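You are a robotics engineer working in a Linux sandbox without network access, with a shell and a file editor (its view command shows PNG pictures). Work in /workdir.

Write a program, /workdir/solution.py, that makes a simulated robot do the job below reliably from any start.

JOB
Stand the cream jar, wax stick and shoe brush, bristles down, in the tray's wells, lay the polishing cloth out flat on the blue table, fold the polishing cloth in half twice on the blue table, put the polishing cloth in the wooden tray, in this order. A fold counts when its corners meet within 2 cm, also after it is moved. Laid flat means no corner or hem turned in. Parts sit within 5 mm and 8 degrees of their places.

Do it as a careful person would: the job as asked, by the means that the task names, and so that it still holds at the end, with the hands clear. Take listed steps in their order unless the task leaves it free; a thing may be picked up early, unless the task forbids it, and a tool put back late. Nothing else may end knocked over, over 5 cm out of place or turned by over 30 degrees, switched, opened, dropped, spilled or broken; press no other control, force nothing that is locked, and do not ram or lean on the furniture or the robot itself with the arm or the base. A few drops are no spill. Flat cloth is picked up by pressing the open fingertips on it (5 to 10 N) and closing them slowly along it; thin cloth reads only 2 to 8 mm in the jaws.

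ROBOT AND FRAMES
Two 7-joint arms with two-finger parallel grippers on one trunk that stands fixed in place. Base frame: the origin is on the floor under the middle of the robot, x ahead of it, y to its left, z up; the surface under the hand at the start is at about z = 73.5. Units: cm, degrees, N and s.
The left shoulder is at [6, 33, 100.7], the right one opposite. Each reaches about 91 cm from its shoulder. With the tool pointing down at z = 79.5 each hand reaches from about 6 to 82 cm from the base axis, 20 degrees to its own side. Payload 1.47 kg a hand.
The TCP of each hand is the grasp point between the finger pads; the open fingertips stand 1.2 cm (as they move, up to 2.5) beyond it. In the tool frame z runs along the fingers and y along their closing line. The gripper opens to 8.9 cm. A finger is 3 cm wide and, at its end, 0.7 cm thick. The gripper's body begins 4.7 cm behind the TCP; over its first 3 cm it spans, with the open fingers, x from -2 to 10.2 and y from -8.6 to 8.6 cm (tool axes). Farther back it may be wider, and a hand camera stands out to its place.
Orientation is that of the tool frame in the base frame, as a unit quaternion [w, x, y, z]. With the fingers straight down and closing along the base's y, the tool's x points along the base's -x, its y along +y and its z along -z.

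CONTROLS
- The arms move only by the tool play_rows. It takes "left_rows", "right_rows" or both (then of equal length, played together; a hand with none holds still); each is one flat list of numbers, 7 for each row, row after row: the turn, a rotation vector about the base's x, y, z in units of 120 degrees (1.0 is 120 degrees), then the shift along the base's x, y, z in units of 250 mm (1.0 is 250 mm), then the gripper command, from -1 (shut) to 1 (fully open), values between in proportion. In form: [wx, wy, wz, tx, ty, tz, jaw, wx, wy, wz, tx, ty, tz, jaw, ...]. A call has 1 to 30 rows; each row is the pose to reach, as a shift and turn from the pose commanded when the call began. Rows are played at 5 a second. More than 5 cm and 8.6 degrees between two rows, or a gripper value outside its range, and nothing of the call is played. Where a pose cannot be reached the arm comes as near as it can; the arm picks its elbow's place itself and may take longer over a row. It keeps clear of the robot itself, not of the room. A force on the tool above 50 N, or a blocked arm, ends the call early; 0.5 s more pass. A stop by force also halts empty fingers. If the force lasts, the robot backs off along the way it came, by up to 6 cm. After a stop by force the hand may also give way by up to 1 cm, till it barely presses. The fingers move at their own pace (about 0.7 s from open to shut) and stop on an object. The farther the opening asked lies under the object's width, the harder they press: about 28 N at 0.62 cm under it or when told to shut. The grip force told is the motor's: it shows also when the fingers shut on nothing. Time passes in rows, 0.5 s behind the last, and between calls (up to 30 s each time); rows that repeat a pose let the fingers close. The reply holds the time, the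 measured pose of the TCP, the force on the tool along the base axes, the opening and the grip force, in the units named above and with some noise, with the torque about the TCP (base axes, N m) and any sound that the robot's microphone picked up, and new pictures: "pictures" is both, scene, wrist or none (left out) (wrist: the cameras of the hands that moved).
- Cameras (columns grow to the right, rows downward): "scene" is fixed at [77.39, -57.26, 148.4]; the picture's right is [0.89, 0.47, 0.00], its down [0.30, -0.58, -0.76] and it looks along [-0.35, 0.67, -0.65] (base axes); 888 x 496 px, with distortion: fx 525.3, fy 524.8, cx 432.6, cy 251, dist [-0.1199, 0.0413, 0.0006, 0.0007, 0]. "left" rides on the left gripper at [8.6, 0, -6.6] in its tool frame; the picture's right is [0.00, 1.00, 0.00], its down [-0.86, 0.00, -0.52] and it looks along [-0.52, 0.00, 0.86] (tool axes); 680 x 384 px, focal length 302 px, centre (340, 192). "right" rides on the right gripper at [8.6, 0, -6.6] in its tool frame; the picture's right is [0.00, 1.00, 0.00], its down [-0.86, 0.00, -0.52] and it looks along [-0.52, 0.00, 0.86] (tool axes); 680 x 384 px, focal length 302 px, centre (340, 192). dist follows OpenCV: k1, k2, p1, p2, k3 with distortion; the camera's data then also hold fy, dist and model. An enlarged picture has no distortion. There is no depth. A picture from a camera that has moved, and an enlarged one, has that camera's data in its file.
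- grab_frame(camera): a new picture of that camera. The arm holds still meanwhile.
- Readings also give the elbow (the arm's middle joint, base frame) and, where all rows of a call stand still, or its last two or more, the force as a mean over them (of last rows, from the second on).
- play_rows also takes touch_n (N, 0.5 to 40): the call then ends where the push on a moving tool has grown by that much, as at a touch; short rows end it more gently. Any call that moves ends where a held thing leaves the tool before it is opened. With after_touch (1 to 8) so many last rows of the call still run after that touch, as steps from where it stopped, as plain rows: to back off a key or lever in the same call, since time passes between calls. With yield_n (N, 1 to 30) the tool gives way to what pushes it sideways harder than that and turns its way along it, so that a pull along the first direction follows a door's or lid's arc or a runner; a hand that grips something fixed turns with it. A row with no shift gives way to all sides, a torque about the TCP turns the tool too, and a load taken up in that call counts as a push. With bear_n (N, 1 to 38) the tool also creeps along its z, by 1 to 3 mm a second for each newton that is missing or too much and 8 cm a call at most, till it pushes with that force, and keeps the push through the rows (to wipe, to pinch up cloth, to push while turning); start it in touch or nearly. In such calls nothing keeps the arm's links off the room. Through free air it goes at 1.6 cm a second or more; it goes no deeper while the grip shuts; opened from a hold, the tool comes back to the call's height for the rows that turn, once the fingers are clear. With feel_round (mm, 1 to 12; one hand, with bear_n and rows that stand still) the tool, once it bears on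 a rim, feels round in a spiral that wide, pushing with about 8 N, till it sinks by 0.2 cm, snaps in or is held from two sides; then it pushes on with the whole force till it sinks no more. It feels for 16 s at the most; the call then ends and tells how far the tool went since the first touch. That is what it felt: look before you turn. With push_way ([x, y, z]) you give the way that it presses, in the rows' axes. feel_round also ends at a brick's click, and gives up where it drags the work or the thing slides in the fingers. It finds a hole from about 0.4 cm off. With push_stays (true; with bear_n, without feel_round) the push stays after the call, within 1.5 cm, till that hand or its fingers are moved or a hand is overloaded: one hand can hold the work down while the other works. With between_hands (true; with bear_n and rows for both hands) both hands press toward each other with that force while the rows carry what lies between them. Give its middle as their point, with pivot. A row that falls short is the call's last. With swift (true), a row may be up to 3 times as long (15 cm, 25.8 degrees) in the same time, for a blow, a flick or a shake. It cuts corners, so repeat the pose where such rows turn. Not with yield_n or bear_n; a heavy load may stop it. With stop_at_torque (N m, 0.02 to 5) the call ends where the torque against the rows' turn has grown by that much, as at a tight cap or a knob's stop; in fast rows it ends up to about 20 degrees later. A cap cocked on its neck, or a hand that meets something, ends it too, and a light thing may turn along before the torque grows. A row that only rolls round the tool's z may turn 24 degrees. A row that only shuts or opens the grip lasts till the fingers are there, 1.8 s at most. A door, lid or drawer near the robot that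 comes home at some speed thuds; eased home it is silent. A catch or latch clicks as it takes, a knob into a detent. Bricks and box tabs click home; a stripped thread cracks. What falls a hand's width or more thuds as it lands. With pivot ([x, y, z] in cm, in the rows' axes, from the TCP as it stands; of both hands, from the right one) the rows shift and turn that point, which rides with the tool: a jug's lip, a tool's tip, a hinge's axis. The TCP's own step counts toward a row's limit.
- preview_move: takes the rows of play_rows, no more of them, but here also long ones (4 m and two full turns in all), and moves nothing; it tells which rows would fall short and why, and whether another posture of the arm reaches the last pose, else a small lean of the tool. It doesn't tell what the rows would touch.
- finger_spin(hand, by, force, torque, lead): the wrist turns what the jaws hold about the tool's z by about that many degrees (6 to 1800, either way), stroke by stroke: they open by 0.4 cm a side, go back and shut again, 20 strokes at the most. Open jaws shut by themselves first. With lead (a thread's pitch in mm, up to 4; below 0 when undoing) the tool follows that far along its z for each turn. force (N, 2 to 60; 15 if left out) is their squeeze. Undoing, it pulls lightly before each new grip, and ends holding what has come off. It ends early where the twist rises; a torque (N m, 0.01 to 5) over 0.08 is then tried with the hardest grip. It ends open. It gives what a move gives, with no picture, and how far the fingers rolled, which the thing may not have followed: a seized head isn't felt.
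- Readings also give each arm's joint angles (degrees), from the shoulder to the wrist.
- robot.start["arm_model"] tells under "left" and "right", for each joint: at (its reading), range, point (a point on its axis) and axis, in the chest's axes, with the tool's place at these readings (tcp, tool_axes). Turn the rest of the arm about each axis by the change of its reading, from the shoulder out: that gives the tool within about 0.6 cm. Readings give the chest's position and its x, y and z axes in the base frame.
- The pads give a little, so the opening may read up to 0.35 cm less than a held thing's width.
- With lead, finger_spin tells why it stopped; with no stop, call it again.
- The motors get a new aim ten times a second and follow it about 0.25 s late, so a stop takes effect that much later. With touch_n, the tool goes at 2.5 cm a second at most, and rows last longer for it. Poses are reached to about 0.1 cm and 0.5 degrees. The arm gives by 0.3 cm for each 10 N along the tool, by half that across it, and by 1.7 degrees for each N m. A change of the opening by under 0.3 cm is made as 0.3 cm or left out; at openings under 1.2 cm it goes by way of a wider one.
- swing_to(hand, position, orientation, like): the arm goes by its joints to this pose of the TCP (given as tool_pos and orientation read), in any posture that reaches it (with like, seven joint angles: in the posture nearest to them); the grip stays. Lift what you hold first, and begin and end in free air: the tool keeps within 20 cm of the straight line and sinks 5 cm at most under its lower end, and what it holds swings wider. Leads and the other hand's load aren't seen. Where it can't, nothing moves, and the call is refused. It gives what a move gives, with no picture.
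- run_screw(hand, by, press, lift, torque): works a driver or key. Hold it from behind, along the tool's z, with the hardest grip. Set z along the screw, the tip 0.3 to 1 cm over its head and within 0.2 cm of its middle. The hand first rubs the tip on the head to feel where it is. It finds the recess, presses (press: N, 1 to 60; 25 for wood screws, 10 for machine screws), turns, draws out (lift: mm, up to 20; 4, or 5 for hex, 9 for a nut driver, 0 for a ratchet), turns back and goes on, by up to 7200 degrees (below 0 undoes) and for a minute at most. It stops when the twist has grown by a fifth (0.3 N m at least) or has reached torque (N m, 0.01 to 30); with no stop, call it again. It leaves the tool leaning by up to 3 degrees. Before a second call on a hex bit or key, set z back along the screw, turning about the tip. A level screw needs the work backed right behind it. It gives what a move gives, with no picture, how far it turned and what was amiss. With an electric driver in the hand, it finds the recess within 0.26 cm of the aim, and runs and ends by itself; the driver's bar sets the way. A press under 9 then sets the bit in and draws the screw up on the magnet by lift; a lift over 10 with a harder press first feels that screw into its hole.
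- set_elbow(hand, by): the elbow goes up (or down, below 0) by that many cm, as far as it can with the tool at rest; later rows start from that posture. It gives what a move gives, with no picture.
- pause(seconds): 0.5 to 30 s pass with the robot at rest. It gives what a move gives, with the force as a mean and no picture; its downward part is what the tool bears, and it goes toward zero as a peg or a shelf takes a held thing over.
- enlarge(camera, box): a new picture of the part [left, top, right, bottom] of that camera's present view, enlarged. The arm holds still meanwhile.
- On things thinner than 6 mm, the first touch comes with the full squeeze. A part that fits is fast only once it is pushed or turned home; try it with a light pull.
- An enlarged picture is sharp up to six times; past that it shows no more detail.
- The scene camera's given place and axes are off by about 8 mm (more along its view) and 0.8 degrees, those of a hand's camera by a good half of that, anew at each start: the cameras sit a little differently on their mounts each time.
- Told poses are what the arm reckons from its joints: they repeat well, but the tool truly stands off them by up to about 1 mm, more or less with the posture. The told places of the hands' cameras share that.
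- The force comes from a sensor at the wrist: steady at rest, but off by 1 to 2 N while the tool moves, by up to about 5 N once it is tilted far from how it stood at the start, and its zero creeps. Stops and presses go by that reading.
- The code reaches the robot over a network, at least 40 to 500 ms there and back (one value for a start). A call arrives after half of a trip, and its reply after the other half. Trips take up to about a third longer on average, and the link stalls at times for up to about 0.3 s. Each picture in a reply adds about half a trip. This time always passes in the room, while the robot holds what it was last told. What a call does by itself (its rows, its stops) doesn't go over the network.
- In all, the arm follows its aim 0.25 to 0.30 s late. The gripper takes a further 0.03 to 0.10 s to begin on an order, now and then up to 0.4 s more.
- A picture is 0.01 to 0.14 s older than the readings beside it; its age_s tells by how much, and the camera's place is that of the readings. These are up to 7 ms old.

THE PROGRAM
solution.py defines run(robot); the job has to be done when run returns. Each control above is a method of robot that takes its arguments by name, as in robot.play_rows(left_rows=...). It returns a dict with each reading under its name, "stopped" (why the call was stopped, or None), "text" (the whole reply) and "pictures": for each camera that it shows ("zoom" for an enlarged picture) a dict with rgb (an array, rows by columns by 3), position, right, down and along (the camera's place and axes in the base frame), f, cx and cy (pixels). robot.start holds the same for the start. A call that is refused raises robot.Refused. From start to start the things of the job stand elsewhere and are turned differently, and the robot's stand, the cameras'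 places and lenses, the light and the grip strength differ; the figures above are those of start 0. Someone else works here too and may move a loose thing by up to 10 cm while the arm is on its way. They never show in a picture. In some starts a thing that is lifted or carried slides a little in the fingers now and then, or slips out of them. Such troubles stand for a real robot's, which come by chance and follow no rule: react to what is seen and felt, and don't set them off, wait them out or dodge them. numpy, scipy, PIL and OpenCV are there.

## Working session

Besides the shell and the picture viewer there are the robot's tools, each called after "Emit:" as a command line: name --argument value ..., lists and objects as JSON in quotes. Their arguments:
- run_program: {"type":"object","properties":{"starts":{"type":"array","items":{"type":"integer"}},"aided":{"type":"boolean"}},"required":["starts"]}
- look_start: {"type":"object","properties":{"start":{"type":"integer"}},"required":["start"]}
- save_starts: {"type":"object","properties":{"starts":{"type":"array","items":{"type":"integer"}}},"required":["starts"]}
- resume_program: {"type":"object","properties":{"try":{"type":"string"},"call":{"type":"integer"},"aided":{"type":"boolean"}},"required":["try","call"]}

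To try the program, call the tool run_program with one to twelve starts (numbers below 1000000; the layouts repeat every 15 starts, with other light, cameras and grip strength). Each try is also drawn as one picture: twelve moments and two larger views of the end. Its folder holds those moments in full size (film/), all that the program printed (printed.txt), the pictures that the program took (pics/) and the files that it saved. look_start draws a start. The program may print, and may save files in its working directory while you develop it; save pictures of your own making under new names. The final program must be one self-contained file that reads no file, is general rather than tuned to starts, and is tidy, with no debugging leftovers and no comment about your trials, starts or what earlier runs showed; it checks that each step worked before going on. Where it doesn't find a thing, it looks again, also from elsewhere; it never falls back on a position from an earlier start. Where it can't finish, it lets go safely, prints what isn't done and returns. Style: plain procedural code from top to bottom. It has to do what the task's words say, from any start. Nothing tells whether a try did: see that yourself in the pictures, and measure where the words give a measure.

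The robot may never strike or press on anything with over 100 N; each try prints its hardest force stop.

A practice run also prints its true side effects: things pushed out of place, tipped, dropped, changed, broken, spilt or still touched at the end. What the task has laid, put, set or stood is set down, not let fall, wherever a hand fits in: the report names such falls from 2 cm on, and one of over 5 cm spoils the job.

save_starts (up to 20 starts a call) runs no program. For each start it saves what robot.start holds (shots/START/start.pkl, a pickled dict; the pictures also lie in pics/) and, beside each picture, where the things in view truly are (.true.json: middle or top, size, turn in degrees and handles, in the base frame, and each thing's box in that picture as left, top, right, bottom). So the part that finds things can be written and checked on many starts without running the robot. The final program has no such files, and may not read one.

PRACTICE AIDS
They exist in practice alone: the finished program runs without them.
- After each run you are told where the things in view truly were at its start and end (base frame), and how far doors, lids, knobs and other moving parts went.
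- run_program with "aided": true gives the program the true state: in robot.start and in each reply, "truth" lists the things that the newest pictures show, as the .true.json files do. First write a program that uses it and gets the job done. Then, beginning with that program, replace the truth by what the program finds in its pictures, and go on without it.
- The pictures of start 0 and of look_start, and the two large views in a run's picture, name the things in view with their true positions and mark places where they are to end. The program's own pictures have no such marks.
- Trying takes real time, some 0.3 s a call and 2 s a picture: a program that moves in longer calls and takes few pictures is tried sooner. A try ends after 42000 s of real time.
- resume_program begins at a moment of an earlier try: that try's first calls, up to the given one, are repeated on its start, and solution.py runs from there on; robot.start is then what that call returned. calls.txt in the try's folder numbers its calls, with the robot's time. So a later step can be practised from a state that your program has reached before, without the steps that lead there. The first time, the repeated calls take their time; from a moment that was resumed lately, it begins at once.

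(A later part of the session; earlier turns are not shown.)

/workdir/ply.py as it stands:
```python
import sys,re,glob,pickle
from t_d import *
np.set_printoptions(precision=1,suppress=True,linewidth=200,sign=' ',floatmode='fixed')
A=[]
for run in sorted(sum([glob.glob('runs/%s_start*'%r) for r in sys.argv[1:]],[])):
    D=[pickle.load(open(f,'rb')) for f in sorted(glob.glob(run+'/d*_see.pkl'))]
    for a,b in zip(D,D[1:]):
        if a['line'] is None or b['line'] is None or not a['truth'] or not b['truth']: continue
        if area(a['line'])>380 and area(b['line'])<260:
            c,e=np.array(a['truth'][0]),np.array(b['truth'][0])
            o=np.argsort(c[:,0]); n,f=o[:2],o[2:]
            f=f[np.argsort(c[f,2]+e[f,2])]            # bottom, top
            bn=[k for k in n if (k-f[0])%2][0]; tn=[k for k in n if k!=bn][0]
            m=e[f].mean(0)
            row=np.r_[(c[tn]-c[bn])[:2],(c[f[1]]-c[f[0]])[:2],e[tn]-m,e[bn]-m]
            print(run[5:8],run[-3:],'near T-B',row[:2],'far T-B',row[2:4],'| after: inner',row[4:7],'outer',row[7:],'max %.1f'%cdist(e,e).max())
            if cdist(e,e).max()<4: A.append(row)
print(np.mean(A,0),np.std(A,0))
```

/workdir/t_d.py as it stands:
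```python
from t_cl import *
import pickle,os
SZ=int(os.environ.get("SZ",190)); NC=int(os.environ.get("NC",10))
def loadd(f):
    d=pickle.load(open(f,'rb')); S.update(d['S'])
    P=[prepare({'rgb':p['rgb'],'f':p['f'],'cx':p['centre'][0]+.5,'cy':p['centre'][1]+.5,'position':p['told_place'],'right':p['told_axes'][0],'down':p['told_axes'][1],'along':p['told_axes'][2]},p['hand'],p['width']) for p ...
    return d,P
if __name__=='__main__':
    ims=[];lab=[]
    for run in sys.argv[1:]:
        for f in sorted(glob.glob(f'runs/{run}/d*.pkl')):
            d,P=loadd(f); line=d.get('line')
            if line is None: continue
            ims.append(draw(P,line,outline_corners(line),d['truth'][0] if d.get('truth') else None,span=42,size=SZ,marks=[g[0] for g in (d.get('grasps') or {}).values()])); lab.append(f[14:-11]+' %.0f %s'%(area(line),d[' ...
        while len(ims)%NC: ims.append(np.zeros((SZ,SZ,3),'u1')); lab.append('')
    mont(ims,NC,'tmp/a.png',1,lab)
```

View /workdir/tmp/a.png

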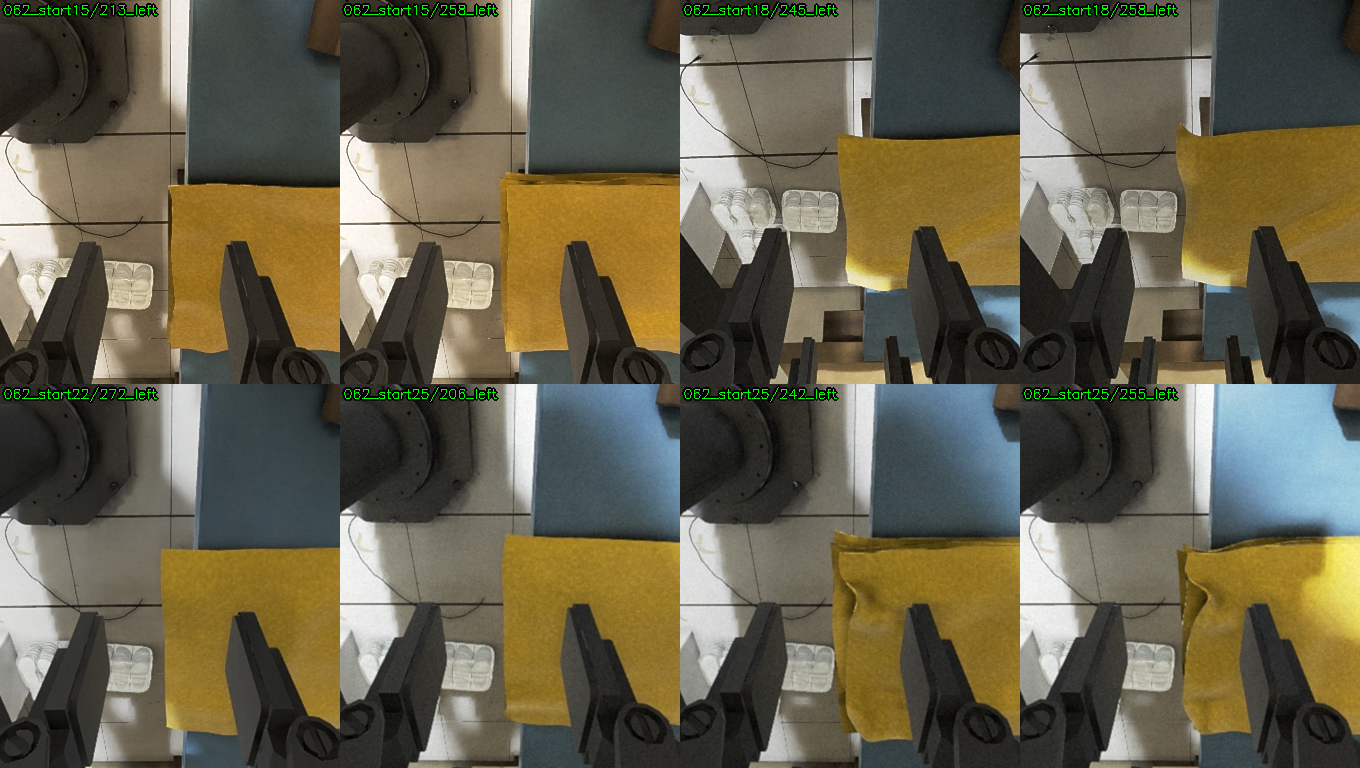

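```bash
cd /workdir && cat xl3.py xl6.py; for r in 063 064 065 066 067 068; do echo == $r; cut -c1-200 runs/${r}_start18/log.txt | head -12; done; python3 ply.py 062
```

```text
def edgeshot(hand, tag):
    c = np.array([339.5, 191.5]) + np.array([0, 302 * np.tan(np.arctan2(7.0, 8.4) - np.radians(31)) * 1.0])
    r = S['robot'].enlarge(camera=hand, box=[int(c[0]-170), int(c[1]-60), int(c[0]+170), int(c[1]+130)])
    im = (255 * (r['pictures']['zoom']['rgb'][:, :, ::-1] / 255.) ** 0.6).astype(np.uint8)
    cv2.imwrite('cu_%03d_%s.png' % (S['calls'], '%s_%.2f_%.0f_f%.0f' % (tag, opening(hand), S['now'][hand + '_grip_force'], force(hand)[2])), im)

def to_edge():
    for _ in range(3):
        line = see_cloth(); note(dists())
        if lies_at_edge(line): break
        slide_to_edge(line)
    return line

def sweep(tips, forward, ahead=4.5, height=1.1):
    set_jaws(dict.fromkeys(HANDS, 2.5), wait=1); edgeshot('right', 'open')
    move(laying_paths([(-ahead, height, 0.0)], tips, forward, HANDS_APART, facing(forward)), step=0.6, settle=0); edgeshot('right', 'swept')
    move(laying_paths([(-ahead, 7.0, 0.0)], tips, forward, HANDS_APART, facing(forward)), step=2.0, settle=0)
    move(laying_paths([(-ahead, 12.0, 0.0)], tips, forward, HANDS_APART + 10, facing(forward)), step=3.0, settle=0)

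def variants(line, pitch, V):
    near, far = near_and_far(line); bite = S["edge"] + INSIDE_EDGE - near[0]; note('bite', bite)
    if not take_at_edge(line, pitch): return
    edgeshot('right', 'l'); lean = np.array([0.0, -pitch])
    lift = [(-0.5, 5.0, 0.0), (0.0, 12.5, 0.0), (-4.5, 12.5, 0.0)]
    for i, v in enumerate(V):
        if i: carry_cloth(laying_paths(V[i-1][::-1], goal, turn, HANDS_APART, facing(turn), lean), 2.0)
        carry_cloth(laying_paths(lift[min(i, 1):], np.array([S["edge"], near[1]]), 0.0, HANDS_APART, facing(), lean), 1.5)
        F, turn = far_end(); goal = F - bite * way(turn); note('goal', goal, turn)
        P = laying_paths(v, goal, turn, HANDS_APART, facing(turn), lean)
        carry_cloth({h: p[:3] for h, p in P.items()}, 1.5); edgeshot('right', 'm%d' % i)
        carry_cloth({h: p[3:] for h, p in P.items()}, 1.0); edgeshot('right', 'e%d' % i)
    note('arms', *[(S['now'][h + '_joint angles'], S['now'][h + '_elbow']) for h in HANDS])
    sweep(goal, turn)
    line = see_cloth(); is_folded(line, 2)

def scoop(line, bite=3.0, w=4.5, roll=4.0, push=0.35, shots=True):
    near, far = near_and_far(line); forward = angle_of(far - near)
    middle = near + (bite - w / 2) * way(forward)
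    grasps = {h: pose(*pinch_pose(middle + SIDE[h] * HANDS_APART / 2 * way(forward + 90), forward + SIDE[h] * 90, width=w)[:2], roll * way(forward)) for h in HANDS}
    hover(grasps, line, w); come_down(grasps)
    S['pinched'] = {h: (w, -SIDE[h]) for h in HANDS}
    if shots:
        edgeshot('right', 'a')
        rub(dict.fromkeys(HANDS, push), np.linspace(w, 2.2, 5)); edgeshot('right', 'b')
        rub(dict.fromkeys(HANDS, 0), np.linspace(2.2, 1.3, 3)); edgeshot('right', 'c')
        rub(dict.fromkeys(HANDS, 0), np.linspace(1.3, 0, 3)); edgeshot('right', 'd')
    else: rub(dict.fromkeys(HANDS, push), np.linspace(w, 0, 10))
    note('closed', *[(opening(h), force(h)) for h in grasps])
    move({hand: [shifted(pose_now(hand), 1.5 * UP)] for hand in HANDS}, step=0.5, settle=2)
    snap('lifted'); note(dists()); edgeshot('right', 'l'); edgeshot('left', 'll')
    return near + bite * way(forward), forward

def rest_of_stow(held, forward):
    carry_cloth(end_paths(LIFT_CREASE, held, forward), 2.0); edgeshot('right', 'h'); edgeshot('left', 'hl')
    carry_cloth(into_bay(INTO_BAY[:1]), 2.0)
    carry_cloth(into_bay(INTO_BAY), 1.5); edgeshot('right', 'e')
    draw_off(S["tray"][2] + 180.0, EDGE_WIDTH, 1.5, 2.5)
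    line = see_cloth(); note(is_stowed(line))
def inhand(tag):
    snap(tag); c = np.array(cloth_truth()[0])
    note('INHAND', tag, opening('left'), opening('right'), *[c[i] - tcp(h) - 2.45 * axes_now(h)[:, 2] for i in range(4) for h in HANDS if length(c[i] - tcp(h)) < 6])

def trial(line, stages, shots=False, tag='', inside=1.0):
    near, _ = near_and_far(line); T = stages[0][0]
    tips = {hand: at_height((S["edge"] + inside, near[1] + SIDE[hand] * HANDS_APART / 2), 0.0) for hand in HANDS}
    W = inside + 3.5
    lean = LEAN[0]; LEAN[0] = 0.0
    P = {h: [edge_pose(h, at_height((S['edge'] + dx, SIDE[h] * 6.5), z), t, W) for dx, z, t in ((8, 14, 0.0), (1, 5, 10.0), (1, 5, T))] for h in HANDS}
    LEAN[0] = lean
    move(P, widths=dict.fromkeys(HANDS, W)); note('arms', *[(S['now'][h + '_joint angles']) for h in HANDS])
    move({h: [edge_pose(h, tips[h] + 3 * UP, T, W)] for h in HANDS}); note('arms', *[(S['now'][h + '_joint angles']) for h in HANDS])
    grasps = {hand: edge_pose(hand, tips[hand], T, W) for hand in HANDS}
    come_down(grasps)
    tips = {hand: at_height(tips[hand], tcp(hand)[2] - grasps[hand][0][2]) for hand in HANDS}
    st = {}
    for h in HANDS:
        o = S['edge'] - line[np.abs(line[:, 1] - tips[h][1]) < 1.2, 0].min()
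        g = np.array([inside + o, 0.2 + 0.2 * o * o]) @ way(T); note('jut', h, o, g)
        st[h] = [(T, W)] + [(t, max(g + w, (inside + 0.25) / way(t)[0]) if w < 0 else w) for t, w in stages] + [(0.0, 0.0)]
    note('arms', *[(S['now'][h + '_joint angles']) for h in HANDS])
    if shots:
        for i in range(len(st['left']) - 1):
            roll3(tips, {h: s[i:i + 2] for h, s in st.items()}); edgeshot('right', tag + str(i)); inhand(str(i))
    else:
        roll3(tips, st)
    note('closed', *[(opening(h), force(h)) for h in HANDS])
    move({hand: [shifted(pose_now(hand), [0.5, 0, 2.0])] for hand in HANDS}, step=0.5, settle=2)
    inhand(tag); edgeshot('right', tag + 'r'); edgeshot('left', tag + 'l')
    move({h: [edge_pose(h, tips[h] + [0.0, 0, 0.3], 0.0, 0.0)] for h in HANDS}, step=0.5)
    roll_jaws({h: t + [0, 0, 0.3] for h, t in tips.items()}, [(0.0, 0.0), (0.0, W)])
    move({h: [edge_pose(h, tips[h] + o, 0.0, W) for o in ([-1.8, 0, 0.8], [-1.0, 0, 8.0])] for h in HANDS}, step=0.7, settle=0)

def roll3(tips, st):
    rows = {}
    for hand, stages in st.items():
        steps = np.vstack([np.linspace(a, b, 6)[1:] for a, b in zip(stages, stages[1:])] + [stages[-1]] * 2)
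        S["width"][hand] = stages[-1][1]
        rows[hand] = rows_to(hand, [edge_pose(hand, tips[hand], *step) for step in steps], steps[:, 1])
    play(rows)

def swing(hand, p, like):
    x, y, z, w = Rotation.from_matrix(tool_axes(*p[1:])).as_quat()
    try:
        S['now'] = S['robot'].swing_to(hand=hand, position=p[0].tolist(), orientation=[w, x, y, z], like=like)
        note('swung', hand, S['now'][hand + '_joint angles'], S['now'][hand + '_elbow'])
    except S['robot'].Refused as e: note('swung refused', hand, str(e)[:200])
== 063
[466/0 #3] LOOK ([[61.6, -18.0, 73.6], [33.0, -18.4, 73.4], [32.5, -18.3, 73.3], [61.5, -18.3, 74.1]], 0.5, 74.5)
[466/0 #3] near edge 34.08 98
[466/0 #3] ('DIST', [28.6, 0.5, 29.0, 0.6, 29.1, 28.5])
[466/0 #3] at edge? [ 31.83 -11.  ] [ 61.94 -10.82] 0.34 34.08 -20.77
[472/4 #5] bare 0.0
[476/8 #6] arms ([78.5, 23.3, -26.5, 141.3, -25.6, -1.8, 169.6], array([0.03, 0.07, 0.08])) ([-55.6, -33.3, 113.6, 159.1, 56.0, 11.1, 98.2], array([ 0.02, -0.05,  0.01]))
[478/21 #7] snap 0 ([[61.6, -18.0, 73.6], [33.0, -18.4, 73.4], [32.5, -18.3, 73.3], [61.5, -18.3, 74.1]], 0.5, 74.5) (array([35.78, -5.08, 74.66]), 7.68) (array([ 35.81, -16.44,  74.64]), 7.68)
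[478/21 #7] INHAND 0 7.68 7.68 [-3.59 -1.52  1.04] [-4.09 -1.42  0.94]
[481/34 #8] snap 1 ([[61.6, -18.0, 73.6], [33.5, -18.1, 74.2], [33.4, -18.2, 74.3], [61.5, -18.3, 74.1]], 0.48, 75.5) (array([36.72, -5.01, 75.36]), 7.07) (array([ 36.76, -16.33,  75.34]), 7.07)
[481/34 #8] INHAND 1 7.07 7.07 [-3.86 -1.34  1.2 ] [-3.96 -1.44  1.3 ]
[485/52 #9] snap 2 ([[61.6, -18.0, 73.6], [33.9, -17.9, 75.6], [33.6, -18.2, 75.8], [61.5, -18.3, 74.1]], 0.48, 76.1) (array([36.2 , -4.88, 76.28]), 5.47) (array([ 36.16, -16.35,  76.35]), 5.44)
[485/52 #9] INHAND 2 5.47 5.44 [-2.6  -1.12  1.64] [-2.9  -1.42  1.84]
== 064
[466/0 #3] LOOK ([[61.6, -18.0, 73.6], [33.0, -18.4, 73.4], [32.5, -18.3, 73.3], [61.5, -18.3, 74.1]], 0.5, 74.5)
[466/0 #3] near edge 34.09 102
[466/0 #3] ('DIST', [28.6, 0.5, 29.0, 0.6, 29.1, 28.5])
[466/0 #3] at edge? [ 31.84 -10.99] [ 61.95 -10.77] 0.42 34.09 -20.77
[472/4 #5] bare 0.0
[481/20 #8] touched (array([ 0.01, -0.06,  0.01]), np.float64(0.0)) (array([0.06, 0.04, 0.22]), np.float64(1.1))
[483/34 #9] snap 0 ([[61.6, -17.9, 73.6], [32.8, -18.3, 73.5], [32.4, -18.3, 73.6], [61.5, -18.2, 74.1]], 0.5, 74.5) (array([33.09, -4.59, 75.65]), 2.62) (array([ 32.94, -16.01,  75.88]), 2.62)
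[483/34 #9] INHAND 0 2.62 2.62 [-0.9  -1.64 -0.14] [-1.3  -1.64 -0.04]
[486/51 #10] snap 1 ([[61.6, -17.9, 73.6], [33.1, -18.3, 73.9], [33.1, -18.3, 74.2], [61.5, -18.2, 74.1]], 0.49, 74.8) (array([33.58, -4.65, 76.04]), 2.18) (array([ 33.7 , -16.06,  76.25]), 2.18)
[486/51 #10] INHAND 1 2.18 2.18 [-1.01 -1.58 -0.03] [-1.01 -1.58  0.27]
[490/72 #11] snap 2 ([[61.6, -17.9, 73.6], [33.5, -18.2, 75.0], [33.6, -18.3, 75.2], [61.5, -18.2, 74.1]], 0.48, 75.8) (array([35.01, -4.66, 76.69]), 1.82) (array([ 34.99, -15.96,  76.76]), 1.95)
[490/72 #11] INHAND 2 1.82 1.95 [-0.8  -1.59  0.5 ] [-0.7  -1.69  0.7 ]
== 065
[465/0 #0] PROBE 2.0 0.0 ('left', 'right') ('right', 49, "the arm would meet the robot's body; short by 0.2 cm and 3.0 degrees; another posture of the arm reaches the l")
[465/1 #0] PROBE 0.0 0.0 ('left', 'right') ('left', 52, "the arm would meet the robot's body; short by 0.3 cm and 5.0 degrees; another posture of the arm reaches the l") ('right', 49, "the arm would m
[465/3 #0] PROBE -3.0 0.0 ('left', 'right') ('left', 49, "the arm would meet the robot's body; short by 0.2 cm and 4.0 degrees; another posture of the arm reaches the l")
[465/4 #0] PROBE -9.0 0.0 ('left', 'right') ('left', 46, "the arm would meet the robot's body; short by 0.2 cm and 3.0 degrees; another posture of the arm reaches the l") ('right', 16, "the arm would 
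[465/5 #0] PROBE -9.0 10.0 ('left', 'right') ('left', 46, "the arm would meet the robot's body; short by 0.3 cm and 6.0 degrees; another posture of the arm reaches the l") ('right', 46, 'the arm would
[465/7 #0] PROBE -9.0 20.0 ('left', 'right') ('left', 43, "the arm would meet the robot's body; short by 0.2 cm and 3.0 degrees; another posture of the arm reaches the l") ('right', 46, 'joint 1, 6 at
[469/9 #1] PROBE -5.0 0.0 ['left'] ('left', 49, "the arm would meet the robot's body; short by 0.3 cm and 4.0 degrees; another posture of the arm reaches the l")
[469/10 #1] PROBE -10.0 0.0 ['left'] ('left', 46, "the arm would meet the robot's body; short by 0.2 cm and 4.0 degrees; another posture of the arm reaches the l")
[469/10 #1] PROBE -15.0 0.0 ['left'] ('left', 46, "the arm would meet the robot's body; short by 0.3 cm and 4.0 degrees; another posture of the arm reaches the l")
[469/11 #1] PROBE -20.0 0.0 ['left'] ('left', 46, "the arm would meet the robot's body; short by 0.2 cm and 4.0 degrees; another posture of the arm reaches the l")
[469/12 #1] PROBE -26.0 0.0 ['left'] ('left', 46, "the arm would meet the robot's body; short by 0.2 cm and 3.0 degrees; another posture of the arm reaches the l")
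[469/12 #1] PROBE -32.0 0.0 ['left'] ('left', 34, 'the arm would meet the other arm; short by 0.3 cm and 5.0 degrees; no clear posture reaches the last pose from')
== 066
[466/0 #3] LOOK ([[61.6, -18.0, 73.6], [33.0, -18.4, 73.4], [32.5, -18.3, 73.3], [61.5, -18.3, 74.1]], 0.5, 74.5)
[466/0 #3] near edge 34.09 102
[466/0 #3] at edge? [ 31.84 -10.99] [ 61.95 -10.77] 0.42 34.09 -20.77
[472/4 #5] bare 0.0
[477/6 #6]    !! right hand out of reach, approached as far as the arm can: row 11 (row 11: the arm would meet the robot's body; short by 0.7 cm and 4.0 degrees)
[478/7 #7]    !! right hand out of reach, approached as far as the arm can: row 1 (row 1: the arm would meet the robot's body; short by 0.6 cm and 4.0 degrees)
[479/8 #8]    !! right hand out of reach, approached as far as the arm can: row 1 (row 1: the arm would meet the robot's body; short by 0.6 cm and 4.0 degrees)
[480/9 #9]    !! right hand out of reach, approached as far as the arm can: row 1 (row 1: the arm would meet the robot's body; short by 0.6 cm and 4.0 degrees)
[484/18 #11]    !! right hand out of reach, approached as far as the arm can: row 2 (row 2: the arm would meet the robot's body; short by 0.4 cm and 1.0 degrees)
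[485/22 #12]    !! right hand out of reach, approached as far as the arm can: row 1 (row 1: the arm would meet the robot's body; short by 0.7 cm and 2.0 degrees)
[486/26 #13]    !! right hand out of reach, approached as far as the arm can: row 1 (row 1: the arm would meet the robot's body; short by 0.5 cm and 1.0 degrees)
[487/30 #14]    !! right hand out of reach, approached as far as the arm can: row 1 (row 1: the arm would meet the robot's body; short by 0.5 cm and 1.0 degrees)
== 067
[469/0 #0] swung right [39.5, -27.3, -14.9, 175.0, -34.0, 13.0, 145.6] [0.01, -39.71, 129.1]
[472/2 #0] swung left [133.5, 31.4, -72.0, 131.0, 14.6, 38.4, 144.4] [-1.79, 17.51, 124.89]
[472/2 #0] PROBE -10.5 0.0 30 ('right', '2', "the arm would meet the robot's body; short by 1.3 cm and 4.0 degrees; ")
[472/3 #0] PROBE -9.0 0.0 30 ('right', '2', "the arm would meet the robot's body; short by 1.3 cm and 4.0 degrees; ")
[472/3 #0] PROBE -10.5 0.0 38 ('right', '2', "the arm would meet the robot's body; short by 2.3 cm and 11.0 degrees;")
[472/3 #0] PROBE -9.0 0.0 38 ('right', '2', "the arm would meet the robot's body; short by 2.2 cm and 10.0 degrees;")
[472/4 #0] PROBE -10.5 4.0 30 ('right', '2', "the arm would meet the robot's body; short by 1.4 cm and 4.0 degrees; ")
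[472/4 #0] PROBE -9.0 4.0 30 ('right', '2', "the arm would meet the robot's body; short by 1.3 cm and 4.0 degrees; ")
[472/5 #0] PROBE -10.5 4.0 38 ('right', '2', "the arm would meet the robot's body; short by 2.3 cm and 11.0 degrees;")
[472/5 #0] PROBE -9.0 4.0 38 ('right', '2', "the arm would meet the robot's body; short by 2.3 cm and 11.0 degrees;")
[472/5 #0] PROBE -10.5 8.0 30 ('right', '2', "the arm would meet the robot's body; short by 1.6 cm and 5.0 degrees; ")
[472/6 #0] PROBE -9.0 8.0 30 ('right', '2', "the arm would meet the robot's body; short by 1.6 cm and 5.0 degrees; ")
== 068
[466/0 #3] LOOK ([[61.6, -18.0, 73.6], [33.0, -18.4, 73.4], [32.5, -18.3, 73.3], [61.5, -18.3, 74.1]], 0.5, 74.5)
[466/0 #3] near edge 34.09 102
[466/0 #3] at edge? [ 31.84 -10.99] [ 61.95 -10.77] 0.42 34.09 -20.77
[474/5 #4] arms [-30.0, -33.4, 92.5, 164.6, -18.0, -1.9, 175.8] [-29.4, -42.1, 110.3, 158.9, 65.5, 3.6, 112.4]
[475/6 #5]    !! stopped in row 4 (left hand): the arm was blocked (arm near the other arm); the commanded pose is now the measured one
[475/6 #5] arms [-40.6, -39.0, 110.6, 146.4, -0.9, 15.6, 168.8] [-23.8, -55.5, 107.8, 163.0, 123.1, 18.5, 61.3]
[478/9 #6]    !! left hand out of reach, approached as far as the arm can: row 7 (row 7: the arm would meet the other arm; short by 0.3 cm and 0.0 degrees)
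[480/11 #7]    !! left hand out of reach, approached as far as the arm can: row 1 (row 1: the arm would meet the other arm; short by 0.3 cm and 0.0 degrees)
[480/11 #7]    !! stopped in row 2 (right hand): the arm was blocked (arm near the robot's body); the commanded pose is now the measured one
[481/12 #8]    !! left hand out of reach, approached as far as the arm can: row 2 (row 2: the arm would meet the other arm; short by 0.5 cm and 0.0 degrees)
[482/13 #9]    !! left hand out of reach, approached as far as the arm can: row 1 (row 1: the arm would meet the other arm; short by 0.7 cm and 0.0 degrees)
[483/14 #10]    !! left hand out of reach, approached as far as the arm can: row 1 (row 1: the arm would meet the other arm; short by 0.5 cm and 0.0 degrees)
062 t15 near T-B [ 0.2 -0.1] far T-B [ 1.6 -1.9] | after: inner [ 1.0 -0.7  0.0] outer [ 0.8 -0.6  0.6] max 2.4
062 t16 near T-B [ 0.2  0.0] far T-B [ 0.1 -0.2] | after: inner [ 0.7 -0.4  0.4] outer [-0.8 -0.2  0.6] max 1.4
062 t17 near T-B [ 0.2  0.1] far T-B [-0.1 -0.3] | after: inner [ 0.1 -0.1  0.2] outer [-0.8 -0.2  0.5] max 1.1
062 t19 near T-B [ 0.4  0.2] far T-B [ 0.7  0.7] | after: inner [-1.1 -0.2  0.9] outer [ 0.5 -0.4  0.8] max 1.8
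062 t20 near T-B [ 0.5 -0.4] far T-B [ 0.7 -0.2] | after: inner [ 0.5  0.0  0.2] outer [-0.1  0.4  0.8] max 1.1
062 t21 near T-B [ 0.1  0.0] far T-B [ 0.0 -0.1] | after: inner [ 0.4  0.2  0.4] outer [-0.6  0.7  0.7] max 1.2
062 t22 near T-B [-0.3  0.0] far T-B [-0.2 -0.4] | after: inner [-0.4 -0.3  0.6] outer [-14.0  12.2   1.2] max 18.7
062 t23 near T-B [ 0.4  0.0] far T-B [-0.5  0.3] | after: inner [ 0.4  0.3  0.5] outer [-0.1  0.2  0.6] max 0.9
062 t24 near T-B [-0.4 -0.1] far T-B [-0.7 -0.7] | after: inner [ 0.4 -0.4  0.3] outer [-1.4  0.3  1.5] max 2.4
062 t25 near T-B [ 0.2  0.3] far T-B [ 0.3 -0.9] | after: inner [ 0.2  0.0  0.2] outer [-0.2  0.3  0.5] max 1.0
062 t29 near T-B [ 2.3  7.5] far T-B [ 0.8  0.4] | after: inner [-10.2  11.6   0.8] outer [-0.2  0.2  0.9] max 15.6
[ 0.2  0.0  0.2 -0.4  0.3 -0.1  0.4 -0.3  0.0  0.7] [ 0.2  0.2  0.7  0.7  0.6  0.3  0.2  0.6  0.4  0.3]
```

```bash
cd /workdir && grep PROBE runs/065_start18/log.txt | sed "s/; another posture[^']*//g; s/the arm would meet//g" | cut -c1-220; echo; cut -c1-150 runs/067_start18/log.txt | sed "s/the arm would meet//g" | tail -22; grep -n "arms\|touched\|closed\|!!" runs/062_start18/log.txt | tail -22 | cut -c1-260;  grep -h "arms" runs/062_start2[015]/log.txt | cut -c1-260
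```

```text
[465/0 #0] PROBE 2.0 0.0 ('left', 'right') ('right', 49, " the robot's body; short by 0.2 cm and 3.0 degrees
[465/1 #0] PROBE 0.0 0.0 ('left', 'right') ('left', 52, " the robot's body; short by 0.3 cm and 5.0 degrees'right', 49, " the robot's body; short by 0.2 cm and 3.0 degrees
[465/3 #0] PROBE -3.0 0.0 ('left', 'right') ('left', 49, " the robot's body; short by 0.2 cm and 4.0 degrees
[465/4 #0] PROBE -9.0 0.0 ('left', 'right') ('left', 46, " the robot's body; short by 0.2 cm and 3.0 degrees'right', 16, " the robot's body; short by 0.3 cm and 6.0 degrees
[465/5 #0] PROBE -9.0 10.0 ('left', 'right') ('left', 46, " the robot's body; short by 0.3 cm and 6.0 degrees'right', 46, ' the other arm; short by 0.2 cm and 3.0 degrees')
[465/7 #0] PROBE -9.0 20.0 ('left', 'right') ('left', 43, " the robot's body; short by 0.2 cm and 3.0 degrees'right', 46, 'joint 1, 6 at its end (1 is at the shoulder); short by 0.2 cm and 3.0 degrees; no clear posture r
[469/9 #1] PROBE -5.0 0.0 ['left'] ('left', 49, " the robot's body; short by 0.3 cm and 4.0 degrees
[469/10 #1] PROBE -10.0 0.0 ['left'] ('left', 46, " the robot's body; short by 0.2 cm and 4.0 degrees
[469/10 #1] PROBE -15.0 0.0 ['left'] ('left', 46, " the robot's body; short by 0.3 cm and 4.0 degrees
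[469/11 #1] PROBE -20.0 0.0 ['left'] ('left', 46, " the robot's body; short by 0.2 cm and 4.0 degrees
[469/12 #1] PROBE -26.0 0.0 ['left'] ('left', 46, " the robot's body; short by 0.2 cm and 3.0 degrees
[469/12 #1] PROBE -32.0 0.0 ['left'] ('left', 34, ' the other arm; short by 0.3 cm and 5.0 degrees; no clear posture reaches the last pose from')
[475/16 #2] PROBE 0.0 0.0 ['right'] ('right', 49, " the robot's body; short by 0.2 cm and 3.0 degrees
[475/16 #2] PROBE -20.0 0.0 ['right'] ('right', 37, 'joint 4, 7 at its end (1 is at the shoulder); short by 0.2 cm and 4.0 degrees; no clear posture reaches the la')
[475/17 #2] PROBE -27.0 0.0 ['right'] ('right', 40, " the robot's body; short by 0.3 cm and 5.0 degrees; no clear posture reaches the last pose f")

[469/0 #0] swung right [39.5, -27.3, -14.9, 175.0, -34.0, 13.0, 145.6] [0.01, -39.71, 129.1]
[472/2 #0] swung left [133.5, 31.4, -72.0, 131.0, 14.6, 38.4, 144.4] [-1.79, 17.51, 124.89]
[472/2 #0] PROBE -10.5 0.0 30 ('right', '2', " the robot's body; short by 1.3 cm and 4.0 degrees; ")
[472/3 #0] PROBE -9.0 0.0 30 ('right', '2', " the robot's body; short by 1.3 cm and 4.0 degrees; ")
[472/3 #0] PROBE -10.5 0.0 38 ('right', '2', " the robot's body; short by 2.3 cm and 11.0 degrees;")
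[472/3 #0] PROBE -9.0 0.0 38 ('right', '2', " the robot's body; short by 2.2 cm and 10.0 degrees;")
[472/4 #0] PROBE -10.5 4.0 30 ('right', '2', " the robot's body; short by 1.4 cm and 4.0 degrees; ")
[472/4 #0] PROBE -9.0 4.0 30 ('right', '2', " the robot's body; short by 1.3 cm and 4.0 degrees; ")
[472/5 #0] PROBE -10.5 4.0 38 ('right', '2', " the robot's body; short by 2.3 cm and 11.0 degrees;")
[472/5 #0] PROBE -9.0 4.0 38 ('right', '2', " the robot's body; short by 2.3 cm and 11.0 degrees;")
[472/5 #0] PROBE -10.5 8.0 30 ('right', '2', " the robot's body; short by 1.6 cm and 5.0 degrees; ")
[472/6 #0] PROBE -9.0 8.0 30 ('right', '2', " the robot's body; short by 1.6 cm and 5.0 degrees; ")
[472/6 #0] PROBE -10.5 8.0 38 ('right', '2', " the robot's body; short by 2.5 cm and 12.0 degrees;")
[472/7 #0] PROBE -9.0 8.0 38 ('right', '2', " the robot's body; short by 2.5 cm and 12.0 degrees;")
[472/7 #0] PROBE -10.5 12.0 30 ('right', '2', " the robot's body; short by 1.7 cm and 5.0 degrees; ")
[472/8 #0] PROBE -9.0 12.0 30
[472/8 #0] PROBE -10.5 12.0 38 ('right', '2', " the robot's body; short by 2.6 cm and 12.0 degrees;")
[472/9 #0] PROBE -9.0 12.0 38 ('right', '2', " the robot's body; short by 2.7 cm and 12.0 degrees;")
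[472/9 #0] PROBE -3 0.0 38 ('right', '2', " the robot's body; short by 0.3 cm and 2.0 degrees; ")
[472/9 #0] PROBE 0 0.0 38
83:[361/1152 #157] touched (array([-0.02, -0.02,  0.11]), np.float64(0.6)) (array([ 0.03, -0.  ,  0.26]), np.float64(1.1))
84:[364/1167 #158] closed (0.26, 27.9, np.float64(6.0)) (0.64, 3.4, np.float64(8.6))
93:[404/1327 #175] touched (array([-0.04,  0.03,  0.1 ]), np.float64(0.5)) (array([ 0.05, -0.05,  0.23]), np.float64(0.9))
94:[413/1364 #176] closed (0.26, 28.0, np.float64(5.0)) (0.26, 27.3, np.float64(5.5))
105:[449/1487 #190] touched (array([ 0.05, -0.02,  0.29]), np.float64(1.0))
113:[476/1576 #200] touched (array([0.01, 0.03, 0.02]), np.float64(0.4)) (array([0.08, 0.05, 0.22]), np.float64(0.3))
114:[476/1576 #200] arms ([86.3, 21.8, -33.6, 147.9, -27.6, -11.1, 172.6], [9.92, 18.3, 126.29]) ([-37.9, -49.2, 105.0, 158.6, 58.6, 28.4, 105.3], [-9.1, -14.79, 118.78])
115:[480/1606 #201] closed (1.15, array([-1. ,  0. ,  4.6])) (0.35, array([-2.2,  0.8,  6.6]))
123:[506/1677 #212] touched (array([ 0.01, -0.04,  0.07]), np.float64(0.2)) (array([0.06, 0.01, 0.17]), np.float64(0.4))
124:[506/1677 #212] arms ([85.7, 22.1, -32.5, 146.7, -27.8, -10.4, 173.4], [9.89, 18.1, 126.2]) ([-37.5, -50.9, 104.8, 159.1, 62.3, 29.8, 101.9], [-9.61, -14.61, 118.2])
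125:[510/1707 #213] closed (0.77, array([-11.3,   5. ,   8.8])) (0.96, array([-2.1, -1.5,  3.9]))
133:[535/1773 #224] touched (array([ 0.04, -0.04,  0.02]), np.float64(0.9)) (array([ 0.04, -0.02,  0.2 ]), np.float64(-0.1))
134:[535/1773 #224] arms ([86.6, 22.4, -34.0, 147.2, -28.6, -11.6, 174.0], [9.8, 18.0, 126.08]) ([-36.5, -54.8, 104.3, 158.1, 64.9, 33.5, 100.3], [-10.81, -14.21, 116.51])
135:[539/1797 #225] closed (0.7, array([-12.1,   3.1,  10.3])) (1.15, array([-1.6, -0.2,  3.2]))
143:[564/1856 #236] touched (array([ 0.01, -0.  ,  0.3 ]), np.float64(1.8))
151:[588/1920 #246] touched (array([ 0.04, -0.09, -0.  ]), np.float64(0.1)) (array([0.07, 0.02, 0.2 ]), np.float64(0.4))
152:[588/1920 #246] arms ([88.1, 22.7, -36.1, 147.5, -31.1, -12.0, 176.3], [9.6, 17.92, 126.11]) ([-34.9, -60.9, 103.8, 157.0, 69.8, 38.8, 97.8], [-12.6, -13.8, 113.91])
153:[593/1951 #247] closed (0.03, array([-1.3,  0.9,  4.8])) (1.15, array([-1.4, -0.7,  3.8]))
154:[594/1960 #248]    !! stopped in row 4 (left hand): the held thing left the tool; the commanded pose is now the measured one
162:[617/2012 #258] touched (array([ 0.01, -0.04, -0.07]), np.float64(0.2)) (array([ 0.06, -0.02,  0.21]), np.float64(0.4))
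163:[617/2012 #258] arms ([87.2, 22.5, -35.1, 147.0, -31.5, -11.1, 176.3], [9.71, 18.01, 126.11]) ([-35.5, -59.1, 103.9, 157.4, 68.8, 37.2, 98.3], [-12.01, -13.89, 114.69])
164:[622/2039 #259] closed (0.45, array([-13.4,   3.6,  10.6])) (0.93, array([-2.2, -1.7,  3.8]))
[318/825 #143] arms ([117.3, 23.3, -55.6, 151.9, 16.3, 6.5, 139.1], [3.31, 18.31, 126.4]) ([-58.3, -18.6, 116.8, 161.6, 21.3, 0.3, 130.1], [3.91, -20.71, 127.69])
[390/1089 #172] arms ([119.4, 23.6, -57.2, 152.1, 18.2, 6.7, 138.1], [2.8, 18.31, 126.39]) ([116.5, 15.1, -69.4, 161.0, -26.8, 0.9, 166.2], [6.21, -22.42, 128.5])
[442/1262 #194] arms ([119.3, 23.3, -57.3, 152.1, 17.2, 7.0, 138.7], [2.89, 18.49, 126.5]) ([-58.0, -17.8, 114.5, 161.9, 11.8, 0.4, 136.9], [4.21, -21.1, 127.92])
[479/1384 #206] arms ([119.3, 23.0, -57.5, 152.3, 17.4, 6.9, 138.1], [3.0, 18.59, 126.59]) ([-57.3, -19.1, 116.3, 161.1, 22.5, 0.8, 129.2], [3.61, -20.49, 127.6])
[535/1567 #228] arms ([119.5, 23.9, -57.1, 151.8, 18.9, 7.0, 137.4], [2.69, 18.18, 126.3]) ([-57.2, -18.3, 114.0, 161.9, 12.5, 0.6, 137.0], [3.99, -21.0, 127.8])
[437/1587 #214] arms ([118.5, 24.3, -55.9, 151.6, 22.1, 7.0, 134.6], [2.8, 17.99, 126.2]) ([-62.0, -16.2, 111.9, 162.0, -13.5, -0.5, 155.7], [5.6, -21.91, 128.3])
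[517/1879 #243] arms ([120.8, 24.6, -57.5, 151.9, 24.3, 6.9, 133.2], [2.18, 17.98, 126.21]) ([-58.0, -18.3, 115.0, 161.7, 14.2, 0.3, 135.6], [3.99, -20.9, 127.8])
[554/2006 #255] arms ([119.3, 23.9, -57.0, 151.9, 20.0, 6.8, 136.7], [2.7, 18.2, 126.29]) ([-56.9, -19.0, 115.7, 161.3, 22.5, 0.9, 128.9], [3.61, -20.6, 127.7])
[400/1071 #160] arms ([118.6, 24.6, -55.8, 151.4, 21.6, 7.0, 135.7], [2.71, 17.9, 126.1]) ([-60.6, -16.8, 112.4, 162.1, -6.8, 0.0, 151.2], [5.1, -21.6, 128.19])
[485/1377 #189] arms ([105.4, 17.1, -51.4, 151.8, -21.3, 7.0, 167.3], [6.82, 20.59, 127.7]) ([115.8, 14.7, -69.7, 161.0, -30.7, 0.8, 169.0], [6.42, -22.6, 128.6])
[517/1516 #201] arms ([103.8, 16.5, -50.3, 151.6, -25.1, 7.2, 170.4], [7.2, 20.78, 127.79]) ([-58.6, -17.8, 115.1, 162.1, 12.7, -0.3, 136.6], [4.3, -21.1, 127.91])
[574/1714 #223] arms ([105.8, 17.4, -51.1, 151.5, -19.5, 7.2, 166.6], [6.69, 20.4, 127.71]) ([-57.2, -17.9, 113.8, 162.5, 12.8, -0.2, 136.7], [4.0, -21.1, 127.9])
[633/1889 #245] arms ([106.5, 17.4, -52.0, 151.8, -19.5, 7.0, 166.6], [6.59, 20.4, 127.71]) ([-57.4, -18.0, 114.2, 162.0, 13.9, 0.3, 135.7], [4.1, -21.11, 127.9])
```

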